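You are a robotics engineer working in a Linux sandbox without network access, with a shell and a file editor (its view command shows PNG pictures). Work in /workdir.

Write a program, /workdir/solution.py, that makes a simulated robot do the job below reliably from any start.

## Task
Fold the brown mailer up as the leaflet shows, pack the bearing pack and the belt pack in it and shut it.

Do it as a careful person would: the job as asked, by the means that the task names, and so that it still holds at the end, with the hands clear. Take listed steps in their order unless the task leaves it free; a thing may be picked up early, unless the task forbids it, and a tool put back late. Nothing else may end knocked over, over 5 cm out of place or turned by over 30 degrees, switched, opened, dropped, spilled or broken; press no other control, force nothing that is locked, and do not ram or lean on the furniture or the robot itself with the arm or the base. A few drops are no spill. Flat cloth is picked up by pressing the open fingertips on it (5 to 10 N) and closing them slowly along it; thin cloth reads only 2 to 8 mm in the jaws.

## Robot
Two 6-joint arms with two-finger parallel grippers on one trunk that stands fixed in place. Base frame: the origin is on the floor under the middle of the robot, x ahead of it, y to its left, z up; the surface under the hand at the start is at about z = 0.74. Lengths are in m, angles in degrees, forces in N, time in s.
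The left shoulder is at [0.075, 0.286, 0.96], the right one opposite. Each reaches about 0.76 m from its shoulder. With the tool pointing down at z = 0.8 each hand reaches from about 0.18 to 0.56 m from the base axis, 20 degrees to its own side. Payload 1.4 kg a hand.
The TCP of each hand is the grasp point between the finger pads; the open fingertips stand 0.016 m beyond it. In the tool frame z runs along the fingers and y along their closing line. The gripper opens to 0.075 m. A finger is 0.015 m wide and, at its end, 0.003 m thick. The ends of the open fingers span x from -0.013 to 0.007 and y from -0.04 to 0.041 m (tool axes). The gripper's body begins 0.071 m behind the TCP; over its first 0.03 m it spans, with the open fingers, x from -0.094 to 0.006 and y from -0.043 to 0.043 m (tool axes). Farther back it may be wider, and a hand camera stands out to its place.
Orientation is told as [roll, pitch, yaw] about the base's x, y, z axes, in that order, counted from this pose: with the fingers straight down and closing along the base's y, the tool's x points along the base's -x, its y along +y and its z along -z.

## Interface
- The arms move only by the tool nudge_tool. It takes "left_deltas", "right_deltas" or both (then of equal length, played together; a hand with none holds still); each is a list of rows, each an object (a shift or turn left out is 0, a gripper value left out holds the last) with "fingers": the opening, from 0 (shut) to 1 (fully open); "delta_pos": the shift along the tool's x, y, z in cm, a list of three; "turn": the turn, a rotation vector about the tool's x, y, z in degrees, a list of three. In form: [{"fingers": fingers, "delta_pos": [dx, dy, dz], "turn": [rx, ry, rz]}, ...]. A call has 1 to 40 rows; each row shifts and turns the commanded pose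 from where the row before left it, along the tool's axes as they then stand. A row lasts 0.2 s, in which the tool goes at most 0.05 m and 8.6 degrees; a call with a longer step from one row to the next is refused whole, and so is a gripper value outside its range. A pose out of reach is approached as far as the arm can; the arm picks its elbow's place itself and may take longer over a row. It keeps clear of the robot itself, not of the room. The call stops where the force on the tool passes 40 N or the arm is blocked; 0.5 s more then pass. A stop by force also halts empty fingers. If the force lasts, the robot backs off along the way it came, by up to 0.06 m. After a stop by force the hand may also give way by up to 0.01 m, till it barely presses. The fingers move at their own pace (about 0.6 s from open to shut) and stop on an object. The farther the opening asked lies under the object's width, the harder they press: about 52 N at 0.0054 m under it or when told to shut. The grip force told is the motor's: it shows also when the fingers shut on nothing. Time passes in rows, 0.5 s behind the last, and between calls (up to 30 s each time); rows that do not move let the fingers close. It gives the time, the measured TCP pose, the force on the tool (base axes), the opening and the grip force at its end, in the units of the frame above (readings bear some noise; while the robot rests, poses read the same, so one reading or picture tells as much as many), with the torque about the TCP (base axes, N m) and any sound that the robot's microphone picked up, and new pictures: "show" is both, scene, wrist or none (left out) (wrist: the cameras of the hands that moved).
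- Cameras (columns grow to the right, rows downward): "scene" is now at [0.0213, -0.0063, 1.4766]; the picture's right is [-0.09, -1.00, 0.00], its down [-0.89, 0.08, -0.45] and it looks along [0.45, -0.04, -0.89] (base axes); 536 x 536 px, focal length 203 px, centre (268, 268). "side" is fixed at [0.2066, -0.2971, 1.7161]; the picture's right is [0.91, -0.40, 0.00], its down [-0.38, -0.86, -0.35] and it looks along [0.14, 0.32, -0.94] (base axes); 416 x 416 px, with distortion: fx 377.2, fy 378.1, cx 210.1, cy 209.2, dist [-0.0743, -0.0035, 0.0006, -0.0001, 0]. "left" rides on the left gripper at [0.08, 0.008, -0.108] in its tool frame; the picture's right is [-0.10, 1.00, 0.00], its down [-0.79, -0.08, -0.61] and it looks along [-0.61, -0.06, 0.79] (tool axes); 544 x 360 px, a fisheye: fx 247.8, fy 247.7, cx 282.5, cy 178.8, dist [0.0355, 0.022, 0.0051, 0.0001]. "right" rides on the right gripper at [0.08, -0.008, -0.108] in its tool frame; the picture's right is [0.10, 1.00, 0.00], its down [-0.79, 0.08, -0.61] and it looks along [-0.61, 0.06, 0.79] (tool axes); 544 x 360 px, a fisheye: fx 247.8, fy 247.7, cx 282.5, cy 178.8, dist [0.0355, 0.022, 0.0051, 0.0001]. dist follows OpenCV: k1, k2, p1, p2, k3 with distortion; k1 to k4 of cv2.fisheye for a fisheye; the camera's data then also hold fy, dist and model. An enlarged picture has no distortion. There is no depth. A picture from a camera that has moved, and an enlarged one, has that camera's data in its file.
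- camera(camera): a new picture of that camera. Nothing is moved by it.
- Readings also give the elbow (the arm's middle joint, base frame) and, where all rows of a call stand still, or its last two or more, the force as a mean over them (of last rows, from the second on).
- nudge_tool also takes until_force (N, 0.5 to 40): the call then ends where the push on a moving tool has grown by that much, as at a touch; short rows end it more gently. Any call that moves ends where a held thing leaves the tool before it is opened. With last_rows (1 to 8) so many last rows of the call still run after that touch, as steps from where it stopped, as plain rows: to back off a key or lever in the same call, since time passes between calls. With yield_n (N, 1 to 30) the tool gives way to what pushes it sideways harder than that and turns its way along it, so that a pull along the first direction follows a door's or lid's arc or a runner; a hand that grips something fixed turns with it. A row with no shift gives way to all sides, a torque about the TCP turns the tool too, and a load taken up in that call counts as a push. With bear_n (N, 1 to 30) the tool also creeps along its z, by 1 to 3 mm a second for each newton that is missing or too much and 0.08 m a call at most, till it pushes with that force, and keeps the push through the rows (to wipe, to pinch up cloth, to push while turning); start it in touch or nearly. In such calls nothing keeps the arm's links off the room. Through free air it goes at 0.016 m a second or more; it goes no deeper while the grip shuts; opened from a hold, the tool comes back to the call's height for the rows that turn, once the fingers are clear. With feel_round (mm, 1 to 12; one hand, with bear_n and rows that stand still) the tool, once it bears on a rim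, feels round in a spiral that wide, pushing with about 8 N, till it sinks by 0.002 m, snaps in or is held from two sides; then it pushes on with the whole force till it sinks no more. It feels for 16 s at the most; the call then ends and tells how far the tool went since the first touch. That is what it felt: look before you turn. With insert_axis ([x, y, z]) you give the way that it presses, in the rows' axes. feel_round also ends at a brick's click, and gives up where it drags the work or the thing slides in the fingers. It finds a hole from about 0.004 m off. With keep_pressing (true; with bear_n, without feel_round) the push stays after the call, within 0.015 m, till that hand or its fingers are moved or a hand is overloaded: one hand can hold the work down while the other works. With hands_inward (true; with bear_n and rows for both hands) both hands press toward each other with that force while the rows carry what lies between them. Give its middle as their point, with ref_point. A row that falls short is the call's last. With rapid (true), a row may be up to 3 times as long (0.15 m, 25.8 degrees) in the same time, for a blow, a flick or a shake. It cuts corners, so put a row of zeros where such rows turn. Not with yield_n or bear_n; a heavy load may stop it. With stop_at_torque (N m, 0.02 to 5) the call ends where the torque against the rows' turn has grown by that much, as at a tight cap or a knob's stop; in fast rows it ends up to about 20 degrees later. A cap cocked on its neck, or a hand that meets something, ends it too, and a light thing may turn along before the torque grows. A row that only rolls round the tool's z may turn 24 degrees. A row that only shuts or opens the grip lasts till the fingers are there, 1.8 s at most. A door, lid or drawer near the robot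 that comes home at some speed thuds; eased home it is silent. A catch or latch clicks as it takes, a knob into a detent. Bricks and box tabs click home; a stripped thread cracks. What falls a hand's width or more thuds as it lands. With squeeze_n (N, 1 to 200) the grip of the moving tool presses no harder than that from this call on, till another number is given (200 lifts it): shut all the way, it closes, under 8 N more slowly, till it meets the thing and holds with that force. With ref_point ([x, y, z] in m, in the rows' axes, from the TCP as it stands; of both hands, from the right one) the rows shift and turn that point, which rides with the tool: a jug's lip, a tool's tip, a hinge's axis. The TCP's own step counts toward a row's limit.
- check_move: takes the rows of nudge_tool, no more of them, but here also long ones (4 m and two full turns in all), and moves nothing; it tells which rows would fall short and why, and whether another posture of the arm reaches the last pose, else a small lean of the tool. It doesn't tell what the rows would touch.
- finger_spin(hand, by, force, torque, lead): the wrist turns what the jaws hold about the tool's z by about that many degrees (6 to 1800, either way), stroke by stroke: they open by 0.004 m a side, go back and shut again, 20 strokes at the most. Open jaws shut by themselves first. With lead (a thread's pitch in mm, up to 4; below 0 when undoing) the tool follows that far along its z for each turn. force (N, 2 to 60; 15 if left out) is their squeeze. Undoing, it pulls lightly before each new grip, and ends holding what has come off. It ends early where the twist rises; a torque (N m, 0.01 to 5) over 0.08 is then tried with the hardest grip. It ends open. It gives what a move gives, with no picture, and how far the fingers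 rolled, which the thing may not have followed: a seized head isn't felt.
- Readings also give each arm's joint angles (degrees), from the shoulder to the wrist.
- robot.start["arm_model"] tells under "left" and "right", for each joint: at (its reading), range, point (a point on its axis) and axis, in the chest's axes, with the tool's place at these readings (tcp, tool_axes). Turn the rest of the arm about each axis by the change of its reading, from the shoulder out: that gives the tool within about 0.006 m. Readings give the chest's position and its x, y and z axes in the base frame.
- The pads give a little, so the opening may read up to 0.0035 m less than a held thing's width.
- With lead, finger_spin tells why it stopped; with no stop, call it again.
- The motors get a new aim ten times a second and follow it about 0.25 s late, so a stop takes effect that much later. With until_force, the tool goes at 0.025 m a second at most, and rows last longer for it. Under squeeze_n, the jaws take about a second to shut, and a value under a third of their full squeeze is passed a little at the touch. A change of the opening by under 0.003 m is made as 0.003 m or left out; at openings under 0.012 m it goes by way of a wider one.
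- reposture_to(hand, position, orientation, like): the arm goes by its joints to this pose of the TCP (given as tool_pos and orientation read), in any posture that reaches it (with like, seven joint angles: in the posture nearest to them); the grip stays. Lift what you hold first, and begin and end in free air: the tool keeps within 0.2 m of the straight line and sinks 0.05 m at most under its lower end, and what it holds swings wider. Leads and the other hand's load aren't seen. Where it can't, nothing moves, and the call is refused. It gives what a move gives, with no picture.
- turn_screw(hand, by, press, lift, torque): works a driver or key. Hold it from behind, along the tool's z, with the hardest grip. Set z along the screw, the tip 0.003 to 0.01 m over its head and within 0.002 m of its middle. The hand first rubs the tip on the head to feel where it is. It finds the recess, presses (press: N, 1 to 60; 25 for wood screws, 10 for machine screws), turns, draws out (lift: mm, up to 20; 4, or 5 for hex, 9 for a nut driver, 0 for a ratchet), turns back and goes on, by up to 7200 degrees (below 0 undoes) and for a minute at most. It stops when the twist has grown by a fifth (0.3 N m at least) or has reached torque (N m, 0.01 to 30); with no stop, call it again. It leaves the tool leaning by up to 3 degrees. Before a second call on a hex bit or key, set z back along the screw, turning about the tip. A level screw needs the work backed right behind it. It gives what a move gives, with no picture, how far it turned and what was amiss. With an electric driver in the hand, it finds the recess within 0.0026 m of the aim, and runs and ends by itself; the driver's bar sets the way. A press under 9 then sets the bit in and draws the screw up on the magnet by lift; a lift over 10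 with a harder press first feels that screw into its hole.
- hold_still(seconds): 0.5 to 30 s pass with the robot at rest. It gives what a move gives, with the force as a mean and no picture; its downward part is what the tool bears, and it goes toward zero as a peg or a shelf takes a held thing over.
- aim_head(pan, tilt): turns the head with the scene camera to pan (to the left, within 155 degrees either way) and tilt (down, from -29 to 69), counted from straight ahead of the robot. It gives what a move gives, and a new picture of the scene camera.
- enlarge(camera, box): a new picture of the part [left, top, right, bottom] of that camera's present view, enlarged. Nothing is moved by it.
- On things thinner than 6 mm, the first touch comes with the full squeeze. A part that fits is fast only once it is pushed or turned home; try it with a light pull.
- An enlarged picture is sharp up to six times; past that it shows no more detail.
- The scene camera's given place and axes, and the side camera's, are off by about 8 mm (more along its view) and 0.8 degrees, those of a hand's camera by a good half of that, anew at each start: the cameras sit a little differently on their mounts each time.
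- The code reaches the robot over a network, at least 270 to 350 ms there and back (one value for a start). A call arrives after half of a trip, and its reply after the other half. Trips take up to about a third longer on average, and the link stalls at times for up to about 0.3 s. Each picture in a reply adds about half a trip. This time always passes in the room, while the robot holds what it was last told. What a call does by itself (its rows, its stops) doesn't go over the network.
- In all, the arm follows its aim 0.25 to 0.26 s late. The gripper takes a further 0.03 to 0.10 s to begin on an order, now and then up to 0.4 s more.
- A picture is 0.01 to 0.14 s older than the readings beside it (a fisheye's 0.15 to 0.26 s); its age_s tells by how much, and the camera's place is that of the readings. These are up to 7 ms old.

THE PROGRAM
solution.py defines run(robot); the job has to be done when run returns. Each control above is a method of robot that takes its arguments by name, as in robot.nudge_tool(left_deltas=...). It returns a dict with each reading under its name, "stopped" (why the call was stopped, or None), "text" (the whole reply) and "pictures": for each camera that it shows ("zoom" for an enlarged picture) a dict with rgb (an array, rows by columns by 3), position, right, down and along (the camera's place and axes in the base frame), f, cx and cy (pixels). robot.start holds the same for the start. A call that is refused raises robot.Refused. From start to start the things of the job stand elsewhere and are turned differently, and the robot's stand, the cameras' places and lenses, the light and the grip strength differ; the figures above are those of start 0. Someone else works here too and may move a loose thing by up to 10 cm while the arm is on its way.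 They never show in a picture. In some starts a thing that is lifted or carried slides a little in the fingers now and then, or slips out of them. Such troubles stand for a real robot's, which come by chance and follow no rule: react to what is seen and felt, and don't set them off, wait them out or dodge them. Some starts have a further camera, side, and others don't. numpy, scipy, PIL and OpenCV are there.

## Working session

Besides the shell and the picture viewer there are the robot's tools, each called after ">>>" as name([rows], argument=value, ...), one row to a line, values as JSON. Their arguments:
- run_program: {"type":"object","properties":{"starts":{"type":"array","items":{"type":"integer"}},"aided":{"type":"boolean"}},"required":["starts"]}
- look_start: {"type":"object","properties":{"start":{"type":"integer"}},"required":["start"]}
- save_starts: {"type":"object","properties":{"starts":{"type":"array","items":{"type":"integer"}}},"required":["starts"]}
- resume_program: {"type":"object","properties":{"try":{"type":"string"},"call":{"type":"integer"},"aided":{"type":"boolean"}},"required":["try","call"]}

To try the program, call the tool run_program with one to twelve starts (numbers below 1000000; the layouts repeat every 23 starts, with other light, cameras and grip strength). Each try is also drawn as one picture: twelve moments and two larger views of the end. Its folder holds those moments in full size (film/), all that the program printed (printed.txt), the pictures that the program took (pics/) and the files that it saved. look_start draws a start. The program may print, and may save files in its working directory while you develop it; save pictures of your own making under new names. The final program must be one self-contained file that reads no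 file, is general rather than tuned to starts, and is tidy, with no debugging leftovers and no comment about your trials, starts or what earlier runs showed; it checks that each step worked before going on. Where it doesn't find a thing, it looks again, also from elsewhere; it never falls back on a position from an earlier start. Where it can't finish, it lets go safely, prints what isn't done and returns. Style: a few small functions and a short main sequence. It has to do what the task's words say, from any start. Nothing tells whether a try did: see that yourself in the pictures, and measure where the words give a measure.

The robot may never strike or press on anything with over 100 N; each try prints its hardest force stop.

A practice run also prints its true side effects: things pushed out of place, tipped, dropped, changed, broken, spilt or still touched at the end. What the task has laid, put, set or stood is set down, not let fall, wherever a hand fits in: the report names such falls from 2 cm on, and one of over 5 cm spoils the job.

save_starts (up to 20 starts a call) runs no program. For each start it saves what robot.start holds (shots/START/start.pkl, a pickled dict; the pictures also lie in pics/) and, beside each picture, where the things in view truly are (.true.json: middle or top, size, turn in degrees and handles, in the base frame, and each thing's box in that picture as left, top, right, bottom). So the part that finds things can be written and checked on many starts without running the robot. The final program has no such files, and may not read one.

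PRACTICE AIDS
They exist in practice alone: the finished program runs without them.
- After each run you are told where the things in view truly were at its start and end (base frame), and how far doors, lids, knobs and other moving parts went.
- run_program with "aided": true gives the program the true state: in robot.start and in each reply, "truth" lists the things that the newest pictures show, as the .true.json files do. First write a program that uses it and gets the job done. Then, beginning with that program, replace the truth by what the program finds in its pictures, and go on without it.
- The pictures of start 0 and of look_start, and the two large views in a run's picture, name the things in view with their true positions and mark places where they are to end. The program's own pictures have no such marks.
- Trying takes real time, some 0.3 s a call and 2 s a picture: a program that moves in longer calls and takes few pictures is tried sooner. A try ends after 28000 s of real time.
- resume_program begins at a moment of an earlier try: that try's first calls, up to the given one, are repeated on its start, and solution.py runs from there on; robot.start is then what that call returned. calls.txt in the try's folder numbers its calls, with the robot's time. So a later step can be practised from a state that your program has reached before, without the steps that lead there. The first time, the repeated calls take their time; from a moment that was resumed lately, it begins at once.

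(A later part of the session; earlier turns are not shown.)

```bash
cd /workdir && cat src/47_plan.py src/50_setup.py src/60_fold.py src/62_sides.py
```

```text
# ---------------------------------------------------------------- choosing where to work

Method = namedtuple('Method', 'work side sequels', defaults=((),))      # a sequel must be done in the same place
Frames = namedtuple('Frames', 'origin axes')
ENOUGH, AMPLE = 4, 8


def stacked(boxes):
    return Frames(np.array([box.origin for box in boxes]), np.array([box.axes for box in boxes]))


def frames_at(cell, places, turns):
    """Frames on the table at the places, with their X along the turns."""
    return Frames(np.c_[places.real, places.imag, np.full(len(places), cell.box.origin[2])],
                  Rotation.from_rotvec(np.angle(turns)[:, None] * Z).as_matrix())


def frame_of(frames, index):
    return Box(frames.origin[index], bearing(*frames.axes[index, :2, 1]))


def rehearse(method):
    """The ways that a method sends the hand at work and its helper, but for those that are near others."""
    frame = Box((0, 0, 0), 90, {'back': 85, 'lid': 6})
    hands, chosen = (Rehearsal(method.side, frame), Rehearsal(-method.side, frame)), []
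    method.work(*hands)
    for hand in hands:
        marks = np.array([way.tip + vec([0, 0, 0], [0, 0, -HAND], [100, 0, -128]) @ way.tool.T for way in hand.ways])
        apart = np.full(len(marks), np.inf)
        while apart.max(initial=0) > 35:
            chosen.append((hand.side, hand.ways[apart.argmax()]))
            apart = np.minimum(apart, np.linalg.norm(marks - marks[apart.argmax()], axis=2).max(1))
    return chosen


def comfort(cell, method, frames):
    """For each of some places of the mailer, how much the hands have to spare in a method, in degrees or 3 mm."""
    table = cell.table
    worst = np.max([comfort(cell, sequel, frames) for sequel in method.sequels] or [np.full(len(frames.origin), 20.0)], 0)
    for side, way in rehearse(method):
        left = np.flatnonzero(worst > -10)
        arm, way = cell.arms[side], placed(Frames(frames.origin[left], frames.axes[left]), side, way)
        points = arm.outline(way, arm.inverse(way.tip, way.tool))
        room = np.minimum(table.room(flat(points), points[..., 2] - cell.box.origin[2]).min(0), table.from_end(flat(points[-2:])).min(0) - 65)
        worst[left] = np.min([worst[left], arm.margin(way), room / 3], 0)
    return worst


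def best_method(cell, methods):
    """The method that the hands can do best where the mailer lies now, and its comfort."""
    comforts = [comfort(cell, method, stacked([cell.box]))[0] for method in methods]
    return methods[np.argmax(comforts)], max(comforts)


def best_place(cell, jobs):
    """A place for the mailer that serves the first job and many of the next, and is not far to go.  Also tells how many."""
    table, box = cell.table, cell.box
    depth, along, turn = (part.ravel() for part in np.meshgrid(np.arange(5, 330, 10), np.arange(100, 800, 20), np.arange(-180, 180, 10)))
    origins, turns = (table.edge + depth + 1j * (table.end + along)) * table.inward, table.inward * np.exp(1j * np.radians(turn - 90))
    centres = origins + turns * flat(box.middle())
    free = (np.min([room_for(cell, centres + turns * point) for point in footprint(box)], 0) > 16) & (table.depth(centres) > 45)
    frames, distance = frames_at(cell, origins[free], turns[free]), way_to_go(centres[free], turns[free], box)
    best, worst, left = (-np.inf, None, 0), np.full(free.sum(), 14.0), np.arange(free.sum())
    for count, job in enumerate(jobs, 1):
        some = Frames(frames.origin[left], frames.axes[left])
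        worst[left] = np.minimum(worst[left], np.max([comfort(cell, method, some) for method in job.methods], 0))
        left = left[worst[left] > (ENOUGH if count == 1 else AMPLE - 1)]
        if not len(left):
            break
        scores = 150 * count + 40 * worst[left] - distance[left]
        index = left[scores.argmax()]
        best = max(best, (scores.max(), index, count))
    if not best[2]:
        raise Failed('there is no place on the table where both hands reach the mailer')
    return frame_of(frames, best[1]).changed(folds=box.folds), best[2]


def carry_toward(cell, goal):
    """Takes the mailer by its front wall and slides it toward the goal, as far as the better hand can."""
    shift = np.r_[(goal.origin - cell.box.origin)[:2], wrap(goal.heading - cell.box.heading)]
    frames = [cell.box.changed(share * shift) for share in np.linspace(0, 1, 13)]
    paths = {side: [placed(frame, side, on_front_wall(Hand(cell, side))) for frame in frames] for side in SIDES}
    spare = {side: np.minimum.accumulate([cell.arms[side].margin(way) for way in paths[side]]) for side in SIDES}
    side = max(SIDES, key=lambda side: np.clip(spare[side], 0, AMPLE).sum())
    count = max(1, (spare[side] > 1).sum())
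    hold_front_wall(Hand(cell, side), 0)
    cell.move(side, *paths[side][:count], pace=15)
    cell.box = frames[count - 1]
    release_front_wall(Hand(cell, side))
    cell.track()


def bring_within_reach(cell, jobs):
    """Moves the mailer, if need be, to where the first job can be done, and returns the method for it."""
    if best_method(cell, jobs[0].methods)[1] < (0 if cell.box.folds.get('tuck', 0) > 30 and cell.box.folds['lid'] > 15 else ENOUGH):
        goal, count = best_place(cell, jobs)
        for stroke in range(20):
            least = np.minimum.accumulate([best_method(cell, job.methods)[1] for job in jobs[:count]])
            if least[-1] > ENOUGH + 1 or least[0] > ENOUGH and (stroke > 8 or way_to_go(*centre_and_turn(cell.box), goal) < 20):
                break
            (carry_toward if cell.box.folds.get('front', 0) > 60 else drag_toward)(cell, goal)
        else:
            raise Failed('the mailer could not be brought to its place')
    return best_method(cell, jobs[0].methods)[0]


# ---------------------------------------------------------------- getting ready

def find_blank(cell):
    """Finds the flat blank from the head, turning the head to other directions if need be."""
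    for pan in (None, -10, -50, 30):
        if pan is not None:
            cell.head = View(cell.robot.aim_head(pan=pan, tilt=62)['pictures']['scene'])
        share, box = search_mailer(cell.overview(), Box((400, 0, 740), 0))
        if share > 0.5:
            view = cell.look(box.point(MIDDLE), 270)
            sighting = sight_blank(view, box)
            if sighting:
                cell.sightings.append((box, view, *sighting))
                return recalibrate(cell)
    raise Failed('the flat mailer was not found')


def recalibrate(cell):
    last = cell.sightings[-1][0]
    cell.head_errors, cell.box = adjust(cell.sightings, cell.arms, cell.head_errors, 740)
    cell.sightings = [(cell.box if box is last else box, *rest) for box, *rest in cell.sightings]
    for arm in cell.arms.values():
        arm.aim = Way(*arm.pose())


LOOKOUTS = [((50, -50, 140), tool(0, 0, 0)), ((110, -20, 120), tool(10, 0, 35)), ((70, 10, 110), tool(90, 35, 0)),
            ((50, -70, 120), tool(55, 0, -15)), ((30, -70, 130), tool(-5, 30, 0))]


def calibrate(cell, side, lookouts):
    """Looks at the blank from the hand in several postures and fits the arm's errors.  Returns the views."""
    arm, views = cell.arms[side], []
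    toward = (cell.box.point(MIDDLE) - arm.shoulder) * (1, 1, 0)
    spot = arm.shoulder + unit(toward) * np.clip(np.linalg.norm(toward) - 30, 360, 450)
    frame = Box((*spot[:2], cell.box.origin[2]), bearing(*toward[:2]) - 40 * side)
    for point, axes in lookouts:
        Hand(cell, side, frame).fly(Way(vec(*point), axes, grip=OPEN))
        views.append(cell.look_from_hand(side))
        sighting = sight_blank(views[-1], cell.box)
        if sighting:
            cell.sightings.append((cell.box, views[-1], *sighting))
            if sum(view.arm is arm for _, view, *_ in cell.sightings) == 1:
                recalibrate(cell)
    cell.park(side)
    recalibrate(cell)
    return views


def get_ready(cell):
    for side in SIDES:
        cell.repose(side)
    find_blank(cell)
    views = calibrate(cell, RIGHT, LOOKOUTS) + calibrate(cell, LEFT, LOOKOUTS)
    views = [view.correct(view.arm.errors) for view in views] + [cell.overview()]
    cell.table = Table(views, cell.box)
    find_packs(cell, views, PACKS)


# ---------------------------------------------------------------- folding

HOLD = 15


def swung(hinge, outward, radius, angle, offset=0):
    """A point of a panel that lay along `outward` from its hinge and has risen by the angle, `offset` off its inner face."""
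    return hinge + radius * (cos(angle) * outward + sin(angle) * Z) + offset * (cos(angle) * Z - sin(angle) * outward)


def with_pad(point, axes, outward, force=NO_FORCE, grip=OPEN):
    """The way that puts the pad of the open hand's outer finger at a point."""
    return Way(point - grip / 2 * axes[:, 1] * np.sign(axes[:, 1] @ outward), axes, force, grip)


def lift_edge(hand, hinge, outward, radius, axes, top):
    """Catches a flat panel's edge on a finger pad and leads it up along its arc.  The pad keeps pressing toward the hinge."""
    def on_edge(angle, push, lift):
        return with_pad(swung(hinge, outward, radius, angle), axes, outward, swung(0, outward, -push, angle, lift), 40)

    hand.press(with_pad(hinge + (radius + 9) * outward, axes, outward, grip=40).tip, axes, 3, 40)
    hand.move(*[on_edge(0, push, lift) for push, lift in ((1.5, -3), (3, -3), (4.5, -3), (5, -2), (5, -1), (5, 0))],
              *[on_edge(angle, 5, min(0.9, angle / 14)) for angle in np.r_[1:14:2, 15:top + 1:3]],
              on_edge(0.8 * top, 0, 0), on_edge(0.6 * top, 0, 0), on_edge(0.5 * top, -1, 0))


def crease_lid(hand, holder, sail=90):
    """Bends the lid up a little by the tuck flap's edge, so that a finger fits under it."""
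    holder.press(vec(0, 88, 5), tool(90, 35, -10), HOLD, SHUT)
    lift_edge(hand, vec(10, 110.5, 1.5), Y, 154, tool(sail, 15, 8 * sin(sail)), 42)
    hand.leave()
    holder.leave()


def under_tuck(angle, out=0):
    return with_pad(swung(vec(50 + out, 52.5, 1.5), Y, 186, angle), spin(max(angle - 20, 0) / 2 * X) @ tool(0, 20, 65), X)


def raise_back_wall(hand, holder):
    holder.press(vec(0, 10, 5), tool(90, 35), HOLD, 60)
    hand.fly(under_tuck(12, 70))
    hand.move(under_tuck(2.5, 50), under_tuck(2.5))
    hand.move(*[under_tuck(angle) for angle in (*range(8, 87, 6), *range(80, 31, -6))], under_tuck(32, 70))
    hand.park()
    holder.leave()


BEFORE_FRONT_WALL = [Way(vec(20, -124, height), tool(90, 35, -22), grip=SHUT) for height in (90, 14)]


def behind_front_wall(angle, force=0):
    return Way(swung(vec(20, -52.5, 1.5), -Y, 44, angle, np.interp(angle, (20, 60), (-8, -4))),
               tool(90, 35, np.interp(angle, (25, 90), (-42, -34))), swung(0, -Y, 0, angle, force), SHUT)


def lift_front_wall(hand, holder):
    """Rocks the blank onto its half raised back wall, gets a finger under the front wall and bends it up."""
    def straddling(rock, force):
        return Way(vec(25, 52.5, 3) + spin(rock * X) @ vec(0, -12, 7), spin((10 + rock) * X) @ tool(90, 25), -force * Z, OPEN)

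    hand.fly(*BEFORE_FRONT_WALL)
    holder.press(*straddling(0, 0)[:2], 2, OPEN)
    holder.move(straddling(-22, 2))
    hand.move(behind_front_wall(22), pace=15)
    holder.move(straddling(0, 4), straddling(5, 8), straddling(5, HOLD))
    hand.move(*[behind_front_wall(angle, 3) for angle in range(24, 70, 5)],
              *[behind_front_wall(angle) for angle in (55, 45, 35, 25)], *BEFORE_FRONT_WALL[::-1])
    hand.park()
    holder.leave()


def fold_front_wall(hand, holder, start=25, over=162):
    holder.press(vec(-14, 30, 5), tool(90, 35), HOLD, SHUT)
    hand.fly(*BEFORE_FRONT_WALL)
    hand.move(behind_front_wall(start),
              *[behind_front_wall(angle, np.interp(angle, (start, start + 20, 135, over), (0, 3, 4.5, 11))) for angle in np.linspace(start, over, 22)])
    hand.move(*[behind_front_wall(angle) for angle in np.linspace(over, 70, 7)])
    hand.leave()
    holder.leave()


def behind_lid(angle, out=0, force=0):
    """The shut fingers behind the lid, sliding down onto the back wall as that comes over."""
    reach, gap = np.interp(angle, (80, 120, 131), (172, 100, 38)), np.interp(angle, (30, 100), (16, 5))
    crease = swung(vec(55 + out, 52.5, 1.5), Y, min(reach, 58), angle)
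    return Way(swung(crease, Y, max(reach - 58, 0), angle + 18 * (reach > 58), -gap),
               tool(0, np.interp(angle, (10, 60, 120), (30, 15, 5)), np.interp(angle, (130, 150), (45, 22))),
               swung(0, Y, -min(force / 3, 0.4 + force / 5) * (angle > 80), angle, force), SHUT)


def behind_back_wall(angle, out=0):
    return Way(swung(vec(55 + out, 52.5, 1.5 + out / 3), Y, 42, angle, -6), tool(0, np.interp(angle, (100, 140), (-9, 5)) + out / 6, np.interp(angle, (130, 150), (45, 22))), grip=SHUT)


def fold_back_wall(hand, holder, start=10):
    holder.press(vec(165, 0, 5), tool(90, 38), HOLD, 60)
    hand.fly(behind_lid(start, 110))
    hand.move(behind_lid(start), *[behind_lid(angle, 0, np.interp(angle, (20, 50, 80, 120, 132, 158), (0, 0.9, 1, 2.2, 4, 22)))
                                   for angle in (*np.linspace(start, 120, 20), *range(123, 160, 3), 159, 159)])
    hand.move(*[behind_back_wall(angle) for angle in np.linspace(158, 55, 14)], behind_back_wall(55, 110))
    hand.park()
    holder.leave()


def on_front_wall(hand, shift=(0, 0, 0), grip=None, force=0):
    angle = max(hand.fold('front'), 85)
    return Way(swung(vec(38, -52.5, 1.5), -Y, 33, angle) + shift, tool(90, 38, angle - 88), -force * Z, grip)


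def hold_front_wall(holder, force=10):
    holder.fly(on_front_wall(holder, (12, -8, 60), 48))
    holder.pinch(on_front_wall(holder, -3 * Y), on_front_wall(holder))
    holder.move(on_front_wall(holder, force=force))


def release_front_wall(holder):
    holder.move(on_front_wall(holder), on_front_wall(holder, grip=36), on_front_wall(holder, (12, -8, 60)))
    holder.park()


def push_ear(hand, end, start, over, axes_at):
    """Sweeps the shut fingers round the hinge of the front (-1) or the back (+1) ear."""
    def behind(angle, radius=36, out=0, force=0):
        wall = 85 if end < 0 else 80
        up, inward = swung(0, end * Y, 1, wall), swung(0, end * Y, 0, wall, 1)
        along, push = cos(angle) * X + sin(angle) * inward, cos(angle) * inward - sin(angle) * X
        return Way(vec(85 + out, end * 52.5, 1.5 + out / 3) + 22 * up + radius * along - 4 * push, axes_at(angle), force * push, SHUT)

    rest = 0.6 * over - 25
    hand.fly(behind(start, 52, 75))
    hand.move(behind(start, 52, 30), behind(start, 52),
              *[behind(angle, force=np.interp(angle, (20, 80), (0, 1.2))) for angle in np.linspace(start + 10, over, 18)])
    hand.move(*[behind(angle) for angle in np.linspace(over, rest, 7)], behind(rest, out=75))


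def fold_ears(hand, holder):
    hold_front_wall(holder)
    hand.look('back', 'lid')
    push_ear(hand, 1, -72, 100, lambda angle: tool(0, np.interp(angle, (-20, 80), (0, 32)), 45))
    push_ear(hand, 1, 15, 155, lambda angle: tool(90, np.interp(angle, (60, 130), (36, 27)), -32))
    push_ear(hand, -1, -65, 155, lambda angle: tool(90, 35, np.interp(angle, (100, 140), (-15, -3))))
    hand.park()
    release_front_wall(holder)


def straighten_back_wall(hand):
    """The back wall sags at the least jolt; a light push sets it up again."""
    hand.fly(behind_back_wall(50, 110))
    hand.move(*[behind_back_wall(angle) for angle in (50, 70, 85, 95, 102, 102, 90, 75, 60)], behind_back_wall(60, 110))


def pushing(point, out, grip=SHUT, force=NO_FORCE):
    """The pad that lies toward the box's middle at a point."""
    return with_pad(point, tool(0, np.interp(point[0], (130, 185), (35, 15)), out), -X, force, grip)


def under_side_flap(angle, force=0):
    return pushing(swung(vec(88.2, -10, 1.5), X, np.interp(angle, (40, 90), (96, 84)), angle, -3), np.interp(angle, (40, 90), (45, 25)), SHUT, swung(0, X, 0, angle, force))


def over_side_flap(angle):
    return pushing(swung(vec(88, -10, 60), X, np.interp(angle, (90, 180), (26, 46)), angle, -3), np.interp(angle, (90, 150), (25, 12)),
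                   np.interp(angle, (90, 135), (SHUT, OPEN)), swung(0, X, 0, angle, np.interp(angle, (90, 110), (1.5, 3))))


ABOVE_SIDE_FLAP = pushing(vec(225, -10, 115), 45)


def lift_side_flap(hand, holder):
    """The holder lifts the mailer, so that a finger gets under the flap and can bend it up."""
    hold_front_wall(holder, 0)
    hand.look()
    hand.fly(pushing(vec(245, -20, 40), 45))
    holder.move(on_front_wall(holder, 32 * Z))
    hand.move(pushing(vec(228, -20, 7), 45), pushing(vec(188, -20, 7), 45), under_side_flap(15))
    holder.move(*[on_front_wall(holder, force=force) for force in (0, 0, 10)], pace=12)
    hand.move(*[under_side_flap(angle, 1) for angle in range(20, 81, 10)], *[under_side_flap(angle) for angle in range(70, 19, -10)],
              pushing(vec(245, -20, 40), 45), ABOVE_SIDE_FLAP)
    hand.park()
    release_front_wall(holder)


def pinch_side_wall(hand):
    """Holds the rolled wall ever more tightly and strokes it down, till its tabs click."""
    def astride(height, grip, force=0):
        return Way(vec(min(90 - grip / 2, 85), -4, height), tool(0, 35), -force * Z, grip)

    hand.move(astride(27, 30))
    for grip in (13, 11.5, 10, 8.5, 7):
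        hand.move(astride(31, 22), astride(32, grip), astride(32, grip))
        hand.move(astride(28, grip, 4), astride(10, grip, 8), astride(10, grip, 8), pace=5)
        hand.move(astride(14, grip), astride(14, 26))
        if hand.heard('click'):
            break
    hand.move(astride(20, 36), astride(105, 36))
    if hand.heard('click'):
        hand.assume(LATCHED)


def roll_side_wall(hand, holder):
    """Leads the side flap up and over the ears, and pinches it together."""
    hold_front_wall(holder)
    hand.look('back', 'lid')
    if hand.fold('back') < 84:
        straighten_back_wall(hand)
    hand.fly(ABOVE_SIDE_FLAP)
    hand.move(pushing(vec(225, -10, 20), 45), under_side_flap(10),
              *[under_side_flap(angle, np.interp(angle, (20, 70), (0, 1))) for angle in range(20, 81, 10)],
              *[over_side_flap(angle) for angle in range(90, 196, 7)],
              pushing(vec(45, -10, 44), 10, 58, -2 * Z), pushing(vec(48, -10, 38), 8, 48, -Z), pushing(vec(54, -10, 30), 5, 39), braced=True)
    pinch_side_wall(hand)
    hand.park()
    release_front_wall(holder)
```

>>> run_program(starts=[1,4,6], aided=true)

```text
start 1: the program ran to its end; ended at 1650 s after 534 calls; force stops 0; side effects: spares box is still touched; spares box right side is still touched; spares box right inner is still touched; spares box flap is still touched; picture: runs/081_start1/film.png
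truly, at the start (base frame, m): brown mailer middle [0.36, -0.066, 0.741], turned -120.0 degrees; bearing pack middle [0.377, 0.228, 0.748], turned -160.0 degrees; brown mailer inside top [0.363, -0.068, 0.743], turned -120.0 degrees; belt pack middle [0.491, -0.343, 0.748], turned 32.0 degrees; brown mailer right back ear middle [0.376, -0.199, 0.741], turned to 0.0 degrees (shut 90.0, open 0.0); brown mailer right outer wall middle [0.302, -0.168, 0.741], turned to -0.0 degrees (shut 90.0, open 0.0); brown mailer right wall top middle [0.286, -0.196, 0.741], turned to 0.0 degrees (shut 90.0, open 0.0); brown mailer front wall middle [0.289, -0.026, 0.741], turned to 0.0 degrees (shut 90.0, open 0.0); brown mailer left front ear middle [0.343, 0.067, 0.741], turned to -0.0 degrees (shut 90.0, open 0.0); brown mailer right inner wall middle [0.27, -0.224, 0.741], turned to 0.0 degrees (shut 90.0, open 0.0); brown mailer back wall middle [0.431, -0.106, 0.741], turned to -0.0 degrees (shut 90.0, open 0.0); brown mailer right lid wing middle [0.452, -0.231, 0.741], turned to 0.0 degrees (shut 90.0, open 0.0); brown mailer right front ear middle [0.237, -0.12, 0.741], turned to -0.0 degrees (shut 90.0, open 0.0); brown mailer left outer wall middle [0.417, 0.036, 0.741], turned to -0.0 degrees (shut 90.0, open 0.0); brown mailer lid middle [0.5, -0.145, 0.741], turned to -0.0 degrees (shut 90.0, open 0.0); brown mailer left wall top middle [0.433, 0.065, 0.741], turned to 0.0 degrees (shut 90.0, open 0.0)
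truly, at the end (base frame, m): brown mailer middle [0.258, -0.216, 0.923], turned -90.0 degrees; bearing pack middle [0.268, 0.38, 0.748], turned -120.0 degrees; brown mailer inside top [0.262, -0.216, 0.924], turned -90.0 degrees; belt pack middle [0.543, -0.389, 0.748], turned -80.0 degrees; brown mailer right front ear middle [0.226, -0.3, 0.953], turned to 89.8 degrees (shut 90.0, open 0.0); brown mailer right outer wall middle [0.257, -0.303, 0.953], turned to 90.4 degrees (shut 90.0, open 0.0); brown mailer right inner wall middle [0.257, -0.297, 0.957], turned to 120.4 degrees (shut 90.0, open 0.0); brown mailer right wall top middle [0.257, -0.3, 0.984], turned to 59.1 degrees (shut 90.0, open 0.0); brown mailer right back ear middle [0.292, -0.3, 0.955], turned to 89.9 degrees (shut 90.0, open 0.0); brown mailer front wall middle [0.204, -0.215, 0.951], turned to 86.8 degrees (shut 90.0, open 0.0); brown mailer back wall middle [0.315, -0.216, 0.951], turned to 80.1 degrees (shut 90.0, open 0.0); brown mailer right lid wing middle [0.338, -0.313, 1.029], turned to 0.0 degrees (shut 90.0, open 0.0); brown mailer lid middle [0.338, -0.215, 1.027], turned to -11.0 degrees (shut 90.0, open 0.0); brown mailer left front ear middle [0.227, -0.128, 0.95], turned to 83.7 degrees (shut 90.0, open 0.0); brown mailer left back ear middle [0.294, -0.125, 0.952], turned to 76.3 degrees (shut 90.0, open 0.0); brown mailer left outer wall middle [0.259, -0.098, 0.921], turned to 0.0 degrees (shut 90.0, open 0.0)
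truly, parts that move: brown mailer right back ear turns from 90 (shut) to 0 (open) degrees: 0 at the start, -34.9 to 149.9 on the way, 89.9 at the end; brown mailer right outer wall turns from 90 (shut) to 0 (open) degrees: -0 at the start, -0.1 to 90.4 on the way, 90.4 at the end; brown mailer right wall top turns from 90 (shut) to 0 (open) degrees: 0 at the start, -0.1 to 86.1 on the way, 59.1 at the end; brown mailer front wall turns from 90 (shut) to 0 (open) degrees: 0 at the start, 0 to 149.1 on the way, 86.8 at the end; brown mailer left front ear turns from 90 (shut) to 0 (open) degrees: -0 at the start, -33.1 to 163.1 on the way, 83.7 at the end; brown mailer right inner wall turns from 90 (shut) to 0 (open) degrees: 0 at the start, 0 to 121 on the way, 120.4 at the end; brown mailer back wall turns from 90 (shut) to 0 (open) degrees: -0 at the start, -0 to 151.5 on the way, 80.1 at the end; brown mailer right lid wing turns from 90 (shut) to 0 (open) degrees: 0 at the start, 0 to 0.1 on the way, 0 at the end

start 4: the program ran to its end; ended at 945 s after 334 calls; force stops 0; side effects: none; picture: runs/081_start4/film.png
truly, at the start (base frame, m): brown mailer middle [0.427, -0.028, 0.741], turned -148.0 degrees; bearing pack middle [0.457, 0.254, 0.748], turned 90.0 degrees; brown mailer inside top [0.43, -0.032, 0.743], turned -148.0 degrees; belt pack middle [0.4, -0.311, 0.748], turned -91.0 degrees; silicone sock middle [0.273, 0.498, 0.75], turned -90.0 degrees; brown mailer right back ear middle [0.379, -0.154, 0.741], turned to 0.0 degrees (shut 90.0, open 0.0); brown mailer right lid wing middle [0.431, -0.218, 0.741], turned to 0.0 degrees (shut 90.0, open 0.0); brown mailer right inner wall middle [0.274, -0.125, 0.741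], turned to 0.0 degrees (shut 90.0, open 0.0); brown mailer right wall top middle [0.301, -0.108, 0.741], turned to 0.0 degrees (shut 90.0, open 0.0); brown mailer right outer wall middle [0.328, -0.091, 0.741], turned to -0.0 degrees (shut 90.0, open 0.0); brown mailer back wall middle [0.471, -0.097, 0.741], turned to -0.0 degrees (shut 90.0, open 0.0); brown mailer lid middle [0.514, -0.165, 0.741], turned to -0.0 degrees (shut 90.0, open 0.0); scrap tray middle [0.513, 0.368, 0.751], turned -90.0 degrees; brown mailer right front ear middle [0.293, -0.018, 0.741], turned to -0.0 degrees (shut 90.0, open 0.0); brown mailer tuck flap middle [0.554, -0.229, 0.741], turned to -0.0 degrees (shut 90.0, open 0.0); brown mailer front wall middle [0.384, 0.04, 0.741], turned to 0.0 degrees (shut 90.0, open 0.0)
truly, at the end (base frame, m): brown mailer middle [0.365, 0.032, 0.741], turned -87.0 degrees; bearing pack middle [0.327, 0.409, 0.748], turned -123.0 degrees; brown mailer inside top [0.369, 0.032, 0.743], turned -87.0 degrees; belt pack middle [0.281, -0.362, 0.748], turned -86.0 degrees; brown mailer left inner wall middle [0.356, 0.214, 0.743], turned to 0.1 degrees (shut 90.0, open 0.0); brown mailer left lid wing middle [0.411, 0.133, 0.85], turned to -0.0 degrees (shut 90.0, open 0.0); brown mailer left wall top middle [0.357, 0.182, 0.742], turned to 0.2 degrees (shut 90.0, open 0.0); brown mailer left front ear middle [0.325, 0.118, 0.773], turned to 82.7 degrees (shut 90.0, open 0.0); brown mailer right inner wall middle [0.372, -0.111, 0.788], turned to 54.7 degrees (shut 90.0, open 0.0); silicone sock middle [0.273, 0.498, 0.75], turned -90.0 degrees; brown mailer left outer wall middle [0.359, 0.15, 0.742], turned to 0.6 degrees (shut 90.0, open 0.0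); brown mailer right wall top middle [0.372, -0.115, 0.758], turned to 33.8 degrees (shut 90.0, open 0.0); brown mailer left back ear middle [0.393, 0.124, 0.771], turned to 77.7 degrees (shut 90.0, open 0.0); brown mailer right front ear middle [0.334, -0.057, 0.773], turned to 84.1 degrees (shut 90.0, open 0.0); brown mailer right lid wing middle [0.421, -0.063, 0.85], turned to -0.7 degrees (shut 90.0, open 0.0); brown mailer right outer wall middle [0.37, -0.084, 0.748], turned to 13.4 degrees (shut 90.0, open 0.0)
truly, parts that move: brown mailer right back ear turns from 90 (shut) to 0 (open) degrees: 0 at the start, -30.9 to 149.7 on the way, 78.3 at the end; brown mailer right lid wing turns from 90 (shut) to 0 (open) degrees: 0 at the start, -0.8 to 0.2 on the way, -0.7 at the end; brown mailer right inner wall turns from 90 (shut) to 0 (open) degrees: 0 at the start, 0 to 110.1 on the way, 54.7 at the end; brown mailer right wall top turns from 90 (shut) to 0 (open) degrees: 0 at the start, -0.5 to 82.5 on the way, 33.8 at the end; brown mailer right outer wall turns from 90 (shut) to 0 (open) degrees: -0 at the start, -0.3 to 90.1 on the way, 13.4 at the end; brown mailer back wall turns from 90 (shut) to 0 (open) degrees: -0 at the start, -0 to 150.2 on the way, 83.8 at the end; brown mailer lid turns from 90 (shut) to 0 (open) degrees: -0 at the start, -0 to 16 on the way, 14.3 at the end; brown mailer right front ear turns from 90 (shut) to 0 (open) degrees: -0 at the start, -27.7 to 159.7 on the way, 84.1 at the end

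start 6: the program ran to its end; ended at 1242 s after 439 calls; force stops 0; side effects: none; picture: runs/081_start6/film.png
truly, at the start (base frame, m): brown mailer middle [0.454, -0.144, 0.741], turned -96.0 degrees; bearing pack middle [0.413, 0.298, 0.748], turned -4.0 degrees; brown mailer inside top [0.458, -0.144, 0.743], turned -96.0 degrees; belt pack middle [0.5, -0.41, 0.748], turned 45.0 degrees; silicone sock middle [0.373, 0.448, 0.75], turned -90.0 degrees; brown mailer right front ear middle [0.362, -0.242, 0.741], turned to -0.0 degrees (shut 90.0, open 0.0); brown mailer right wall top middle [0.437, -0.293, 0.741], turned to 0.0 degrees (shut 90.0, open 0.0); brown mailer right outer wall middle [0.441, -0.26, 0.741], turned to -0.0 degrees (shut 90.0, open 0.0); brown mailer front wall middle [0.373, -0.135, 0.741], turned to 0.0 degrees (shut 90.0, open 0.0); brown mailer right inner wall middle [0.434, -0.324, 0.741], turned to 0.0 degrees (shut 90.0, open 0.0); brown mailer right back ear middle [0.522, -0.26, 0.741], turned to 0.0 degrees (shut 90.0, open 0.0); brown mailer left front ear middle [0.386, -0.027, 0.741], turned to -0.0 degrees (shut 90.0, open 0.0); brown mailer back wall middle [0.535, -0.153, 0.741], turned to -0.0 degrees (shut 90.0, open 0.0); scrap tray middle [0.613, 0.318, 0.751], turned -90.0 degrees; brown mailer left outer wall middle [0.467, -0.027, 0.741], turned to -0.0 degrees (shut 90.0, open 0.0); brown mailer right lid wing middle [0.604, -0.259, 0.741], turned to 0.0 degrees (shut 90.0, open 0.0)
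truly, at the end (base frame, m): brown mailer middle [0.423, 0.055, 0.741], turned -100.0 degrees; bearing pack middle [0.43, 0.082, 0.751], turned -10.0 degrees; brown mailer inside top [0.427, 0.054, 0.743], turned -100.0 degrees; belt pack middle [0.419, 0.026, 0.751], turned -12.0 degrees; silicone sock middle [0.373, 0.448, 0.75], turned -90.0 degrees; brown mailer left front ear middle [0.409, 0.144, 0.769], turned to 89.5 degrees (shut 90.0, open 0.0); brown mailer left wall top middle [0.438, 0.139, 0.8], turned to 81.5 degrees (shut 90.0, open 0.0); brown mailer left outer wall middle [0.439, 0.142, 0.771], turned to 89.6 degrees (shut 90.0, open 0.0); brown mailer left inner wall middle [0.437, 0.135, 0.772], turned to 97.7 degrees (shut 90.0, open 0.0); brown mailer left lid wing middle [0.436, 0.126, 0.777], turned to 103.2 degrees (shut 90.0, open 0.0); brown mailer front wall middle [0.371, 0.064, 0.77], turned to 89.1 degrees (shut 90.0, open 0.0); brown mailer tuck flap middle [0.374, 0.064, 0.769], turned to 88.3 degrees (shut 90.0, open 0.0); brown mailer left back ear middle [0.466, 0.134, 0.769], turned to 89.5 degrees (shut 90.0, open 0.0); brown mailer lid middle [0.423, 0.055, 0.797], turned to 91.3 degrees (shut 90.0, open 0.0); brown mailer right wall top middle [0.408, -0.029, 0.8], turned to 82.3 degrees (shut 90.0, open 0.0); brown mailer right front ear middle [0.378, -0.023, 0.769], turned to 89.5 degrees (shut 90.0, open 0.0)
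truly, parts that move: brown mailer right front ear turns from 90 (shut) to 0 (open) degrees: -0 at the start, -30.4 to 157.2 on the way, 89.5 at the end; brown mailer right wall top turns from 90 (shut) to 0 (open) degrees: 0 at the start, 0 to 96.4 on the way, 82.3 at the end; brown mailer right outer wall turns from 90 (shut) to 0 (open) degrees: -0 at the start, -0 to 89.9 on the way, 89.6 at the end; brown mailer front wall turns from 90 (shut) to 0 (open) degrees: 0 at the start, 0 to 148.5 on the way, 89.1 at the end; brown mailer right inner wall turns from 90 (shut) to 0 (open) degrees: 0 at the start, 0 to 107.7 on the way, 96.9 at the end; brown mailer right back ear turns from 90 (shut) to 0 (open) degrees: 0 at the start, -33.9 to 154.8 on the way, 89.5 at the end; brown mailer left front ear turns from 90 (shut) to 0 (open) degrees: -0 at the start, -30.4 to 157.1 on the way, 89.5 at the end; brown mailer back wall turns from 90 (shut) to 0 (open) degrees: -0 at the start, -0 to 151.2 on the way, 91.3 at the end
```

```bash
cd /workdir && cut -c1-200 runs/081_start1/log.txt | grep -v "^  \[" | head -150
```

```text
  ready [359.6 -65.4 742.5] -29 edge 232 inward 0 end -477 {'belt pack': (array([ 491., -341.]), 124), 'bearing pack': (array([375., 226.]), 110)} sightings 11
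== checkpoint cal call 27 t 48
  goal [356.5 -37.  742.5] -40 4
  goal [386.5   3.  742.5] 0 9
  goal [436.5  63.  742.5] 0 3
  pick belt pack 1 18 [ 490.5 -341.3]
  pick bearing pack -1 0 [374.9 226.3]
== checkpoint room call 49 t 103
  goal [356.5 -37.  742.5] -40 4
  drag 1 (298-237j) (265-199j)
  seen [349.3 -41.9 742.5] -35.2 
-- crease the lid crease_lid 1 5
== checkpoint pre0 call 54 t 115
  seen [349.4 -42.  742.5] -35.3 lid=8
== checkpoint j0 call 64 t 147
-- raise the back wall raise_back_wall 1 7
== checkpoint pre1 call 64 t 147
  seen [347.7 -41.3 742.5] -36.3 lid=17 back=19
== checkpoint j1 call 73 t 179
-- lift the front wall lift_front_wall -1 6
== checkpoint pre2 call 73 t 179
  !! 74 None ["left hand out of reach, approached as far as the arm can: row 20 (row 20: the arm would meet the robot's body; short by 0.028 m and 0.0 degrees)"]
  !! 75 None ['left hand out of reach, approached as far as the arm can: row 7 (row 7: joint 6 at its end (1 is at the shoulder); short by 0.018 m and 0.0 degrees)']
PRINT lift the front wall: a move was cut short: out of reach
  seen [347.8 -41.3 742.5] -36.4 front=-3
-- lift the front wall lift_front_wall -1 6
== checkpoint pre2 call 80 t 192
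  seen [348.6 -41.1 742.5] -36.7 lid=6 front=12
PRINT lift the front wall: the result is not as it should be
-- lift the front wall lift_front_wall -1 6
== checkpoint pre2 call 91 t 230
  seen [349.3 -40.8 742.5] -36.9 front=28
== checkpoint j2 call 102 t 268
-- fold the front wall up fold_front_wall -1 7
== checkpoint pre3 call 102 t 268
  seen [349.8 -39.9 742.5] -37.0 front=81
== checkpoint j3 call 112 t 304
  goal [376.5   3.  742.5] 0 9
  carry
  seen [376.9   0.8 742.5] -0.5 
-- fold the back wall up fold_back_wall 1 17
== checkpoint pre4 call 119 t 325
  seen [376.9   0.9 742.5] -0.3 lid=10 back=87 front=75
== checkpoint j4 call 129 t 364
-- fold two ears in fold_ears 1 12
== checkpoint pre5 call 129 t 364
  seen [371.1  -0.5 742.5] -0.4 lid=11 back=84
  seen [371.3  -0.6 742.5] -0.4 back=74 front=80 frontER=85 backER=78
== checkpoint j5 call 146 t 423
-- fold two ears in fold_ears -1 12
== checkpoint pre6 call 146 t 423
  seen [363.6   1.4 742.5] 0.1 lid=10 back=75
  seen [364.    1.1 742.5] 0.1 frontEL=86 backEL=80
== checkpoint j6 call 163 t 483
-- lift a side flap lift_side_flap 1 11
== checkpoint pre7 call 163 t 483
  seen [358.2  -0.2 742.5] -0.1 
  seen [368.3   4.3 742.5] 1.2 outerR=35
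== checkpoint j7 call 176 t 519
-- roll a side wall in roll_side_wall 1 12
== checkpoint pre8 call 176 t 519
  seen [360.7   1.9 742.5] 0.7 lid=11 back=74
  !! 186 stopped in row 4 (right hand): the held thing left the tool; the commanded pose is now the measured one ['stopped in row 4 (right hand): the held thing left the tool; the commanded pose is no
  !! 187 None ["right hand out of reach, approached as far as the arm can: row 4 (row 4: the arm would meet the robot's body; short by 0.003 m and 0.0 degrees)"]
  !! 188 None ["right hand out of reach, approached as far as the arm can: row 1 (row 1: the arm would meet the robot's body; short by 0.025 m and 0.0 degrees)"]
PRINT roll a side wall in: a move was cut short: out of reach
  seen [ 355.3 -276.5  742.5] -47.2 lid=-17 back=85 front=38 backER=56 backEL=37 outerR=46 rimR=31 innerR=-8
  goal [426.5 -17.  742.5] 0 8
  drag 1 (486-197j) (488+109j)
  !! 201 None ['heard: click, click']
  seen [ 348.1 -281.6  742.5] -50.8 lid=-13 back=79 front=-5 backER=62 backEL=1 outerR=58 rimR=20
  drag 1 (460-229j) (484+76j)
  seen [ 340.3 -284.7  742.5] -50.2 lid=-7 back=73 front=-21 frontER=92 frontEL=88 outerR=70 rimR=-34 innerR=34
  drag 1 (452-231j) (476+74j)
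  seen [ 341.7 -285.8  742.5] -50.2 backER=79 rimR=-19 innerR=20
  drag 1 (453-232j) (479+73j)
  seen [ 340.8 -286.7  742.5] -50.2 rimR=-28 innerR=26
  drag 1 (452-233j) (476+72j)
  seen [ 340.  -286.8  742.5] -48.4 front=-23 frontEL=74 rimR=-49 innerR=52
  drag 1 (472-210j) (486+96j)
  seen [ 346.1 -296.   742.5] -50.4 rimR=-59 innerR=70
  drag 1 (458-243j) (482+63j)
  seen [ 342.  -290.6  742.5] -47.4 rimR=-71 innerR=81
  drag 1 (473-211j) (482+95j)
  seen [ 363.9 -292.6  742.5] -45.6 lid=17 back=58 frontER=84 outerR=42 rimR=-60 innerR=104
  drag 1 (471-230j) (478+77j)
  seen [ 347.1 -285.3  742.5] -51.7 lid=-0 back=73 front=-22 frontER=91 backER=82 frontEL=84 outerR=71 rimR=-56 innerR=54
  drag 1 (460-235j) (492+70j)
  seen [ 371.6 -298.4  742.5] -43.3 lid=9 back=64 front=-15 frontER=69 backER=92 frontEL=76 outerR=53 rimR=-44 innerR=72
  drag 1 (476-232j) (468+75j)
  seen [ 376.4 -298.3  742.5] -41.8 lid=21 back=57 outerR=3 rimR=-24 innerR=111
  drag 1 (479-229j) (466+78j)
  seen [ 387.6 -300.5  742.5] -39.7 lid=33 back=51 frontER=58 outerR=-42 innerR=121
  drag 1 (487-227j) (466+79j)
  seen [ 385.1 -300.8  742.5] -38.8 lid=37 outerR=-57 rimR=63 innerR=36
  drag 1 (484-226j) (459+80j)
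  seen [ 384.6 -295.9  742.5] -37.2 lid=43 back=44 frontEL=71 rimR=71 innerR=24
  drag 1 (499-195j) (464+111j)
  seen [ 385.5 -298.9  742.5] -38.0 rimR=79 innerR=19
  drag 1 (483-223j) (457+83j)
  seen [ 387.1 -298.2  742.5] -36.6 innerR=12
  drag 1 (483-220j) (448+86j)
  seen [ 388.  -299.1  742.5] -37.0 
  drag 1 (484-221j) (453+84j)
  seen [ 395.1 -301.9  742.5] -37.3 lid=38
  drag 1 (492-225j) (461+81j)
  seen [ 391.3 -299.8  742.5] -37.1 rimR=86
  drag 1 (488-222j) (455+83j)
  seen [ 389.5 -299.7  742.5] -38.8 lid=25 back=53 front=-13 outerR=-46 rimR=80 innerR=20
PRINT roll a side wall in: the mailer could not be brought to its place
  seen [ 392.  -303.5  742.5] -38.0 front=-18 outerR=-57 rimR=80 innerR=16
  goal [426.5 -17.  742.5] 0 8
  drag 1 (508-204j) (475+101j)
  seen [ 392.4 -302.1  742.5] -37.8 
  drag 1 (508-202j) (474+103j)
  seen [ 394.6 -303.3  742.5] -38.2 
  drag 1 (492-228j) (462+78j)
  seen [ 389.1 -303.4  742.5] -37.8 lid=39 back=35 rimR=96 innerR=-2
  drag 1 (486-227j) (462+80j)
  seen [ 387.4 -299.9  742.5] -40.6 lid=20 back=53 front=-13 frontEL=76 backEL=7 outerR=-43 innerR=4
  drag 1 (488-228j) (471+78j)
  seen [ 392.5 -302.   742.5] -43.0 lid=-1 back=62 rimR=111 innerR=-17
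  drag 1 (496-235j) (488+72j)
PRINT roll a side wall in: the mailer is not where, or not folded as, it should be
  seen [ 419.2 -305.5  742.5] -37.1 front=-23 frontER=22 outerR=-39 rimR=18 innerR=7
  goal [426.5 -17.  742.5] 0 8
  drag 1 (461-300j) (467+10j)
  seen [ 409.5 -304.1  742.5] -42.9 front=-19 frontEL=83 rimR=54 innerR=23
  drag 1 (513-237j) (505+70j)
  seen [ 409.7 -305.4  742.5] -43.3 outerR=-49 rimR=61
  drag 1 (514-239j) (507+68j)
  seen [ 411.9 -307.6  742.5] -44.1 frontER=33
  drag 1 (474-200j) (417+103j)
  seen [ 367.  -311.1  742.5] 4.4 back=49 front=-43 frontER=28 frontEL=39 backEL=11 outerR=-85 rimR=34
  drag 1 (397-309j) (461-16j)
  seen [ 348.6 -316.5  742.5] 1.5 lid=7 back=30 front=-64 frontER=1 backER=114 frontEL=6 backEL=-3 outerR=-90
  drag -1 (374-136j) (494+149j)
  seen [ 331.7 -323.4  742.5] 0.2 lid=20 back=21 front=-70
  drag 1 (362-383j) (436-82j)
  seen [ 354.6 -317.2  742.5] 0.8 back=26 front=-63
  drag 1 (354-257j) (408+15j)
  seen [ 352.8 -318.3  742.5] 0.2 lid=13
  drag 1 (322-168j) (537-74j)
  seen [ 354.9 -314.3  742.5] 0.5 frontEL=1
  drag 1 (270-375j) (341-278j)
  seen [ 360.1 -313.2  742.5] 0.9 lid=30 frontEL=8
  drag -1 (328-194j) (399+94j)
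  seen [ 338.3 -313.8  742.5] -2.2 lid=11 back=27 front=-71
  drag 1 (366-375j) (450-77j)
  seen [ 356.8 -313.8  742.5] 1.3 back=33 front=-63
```

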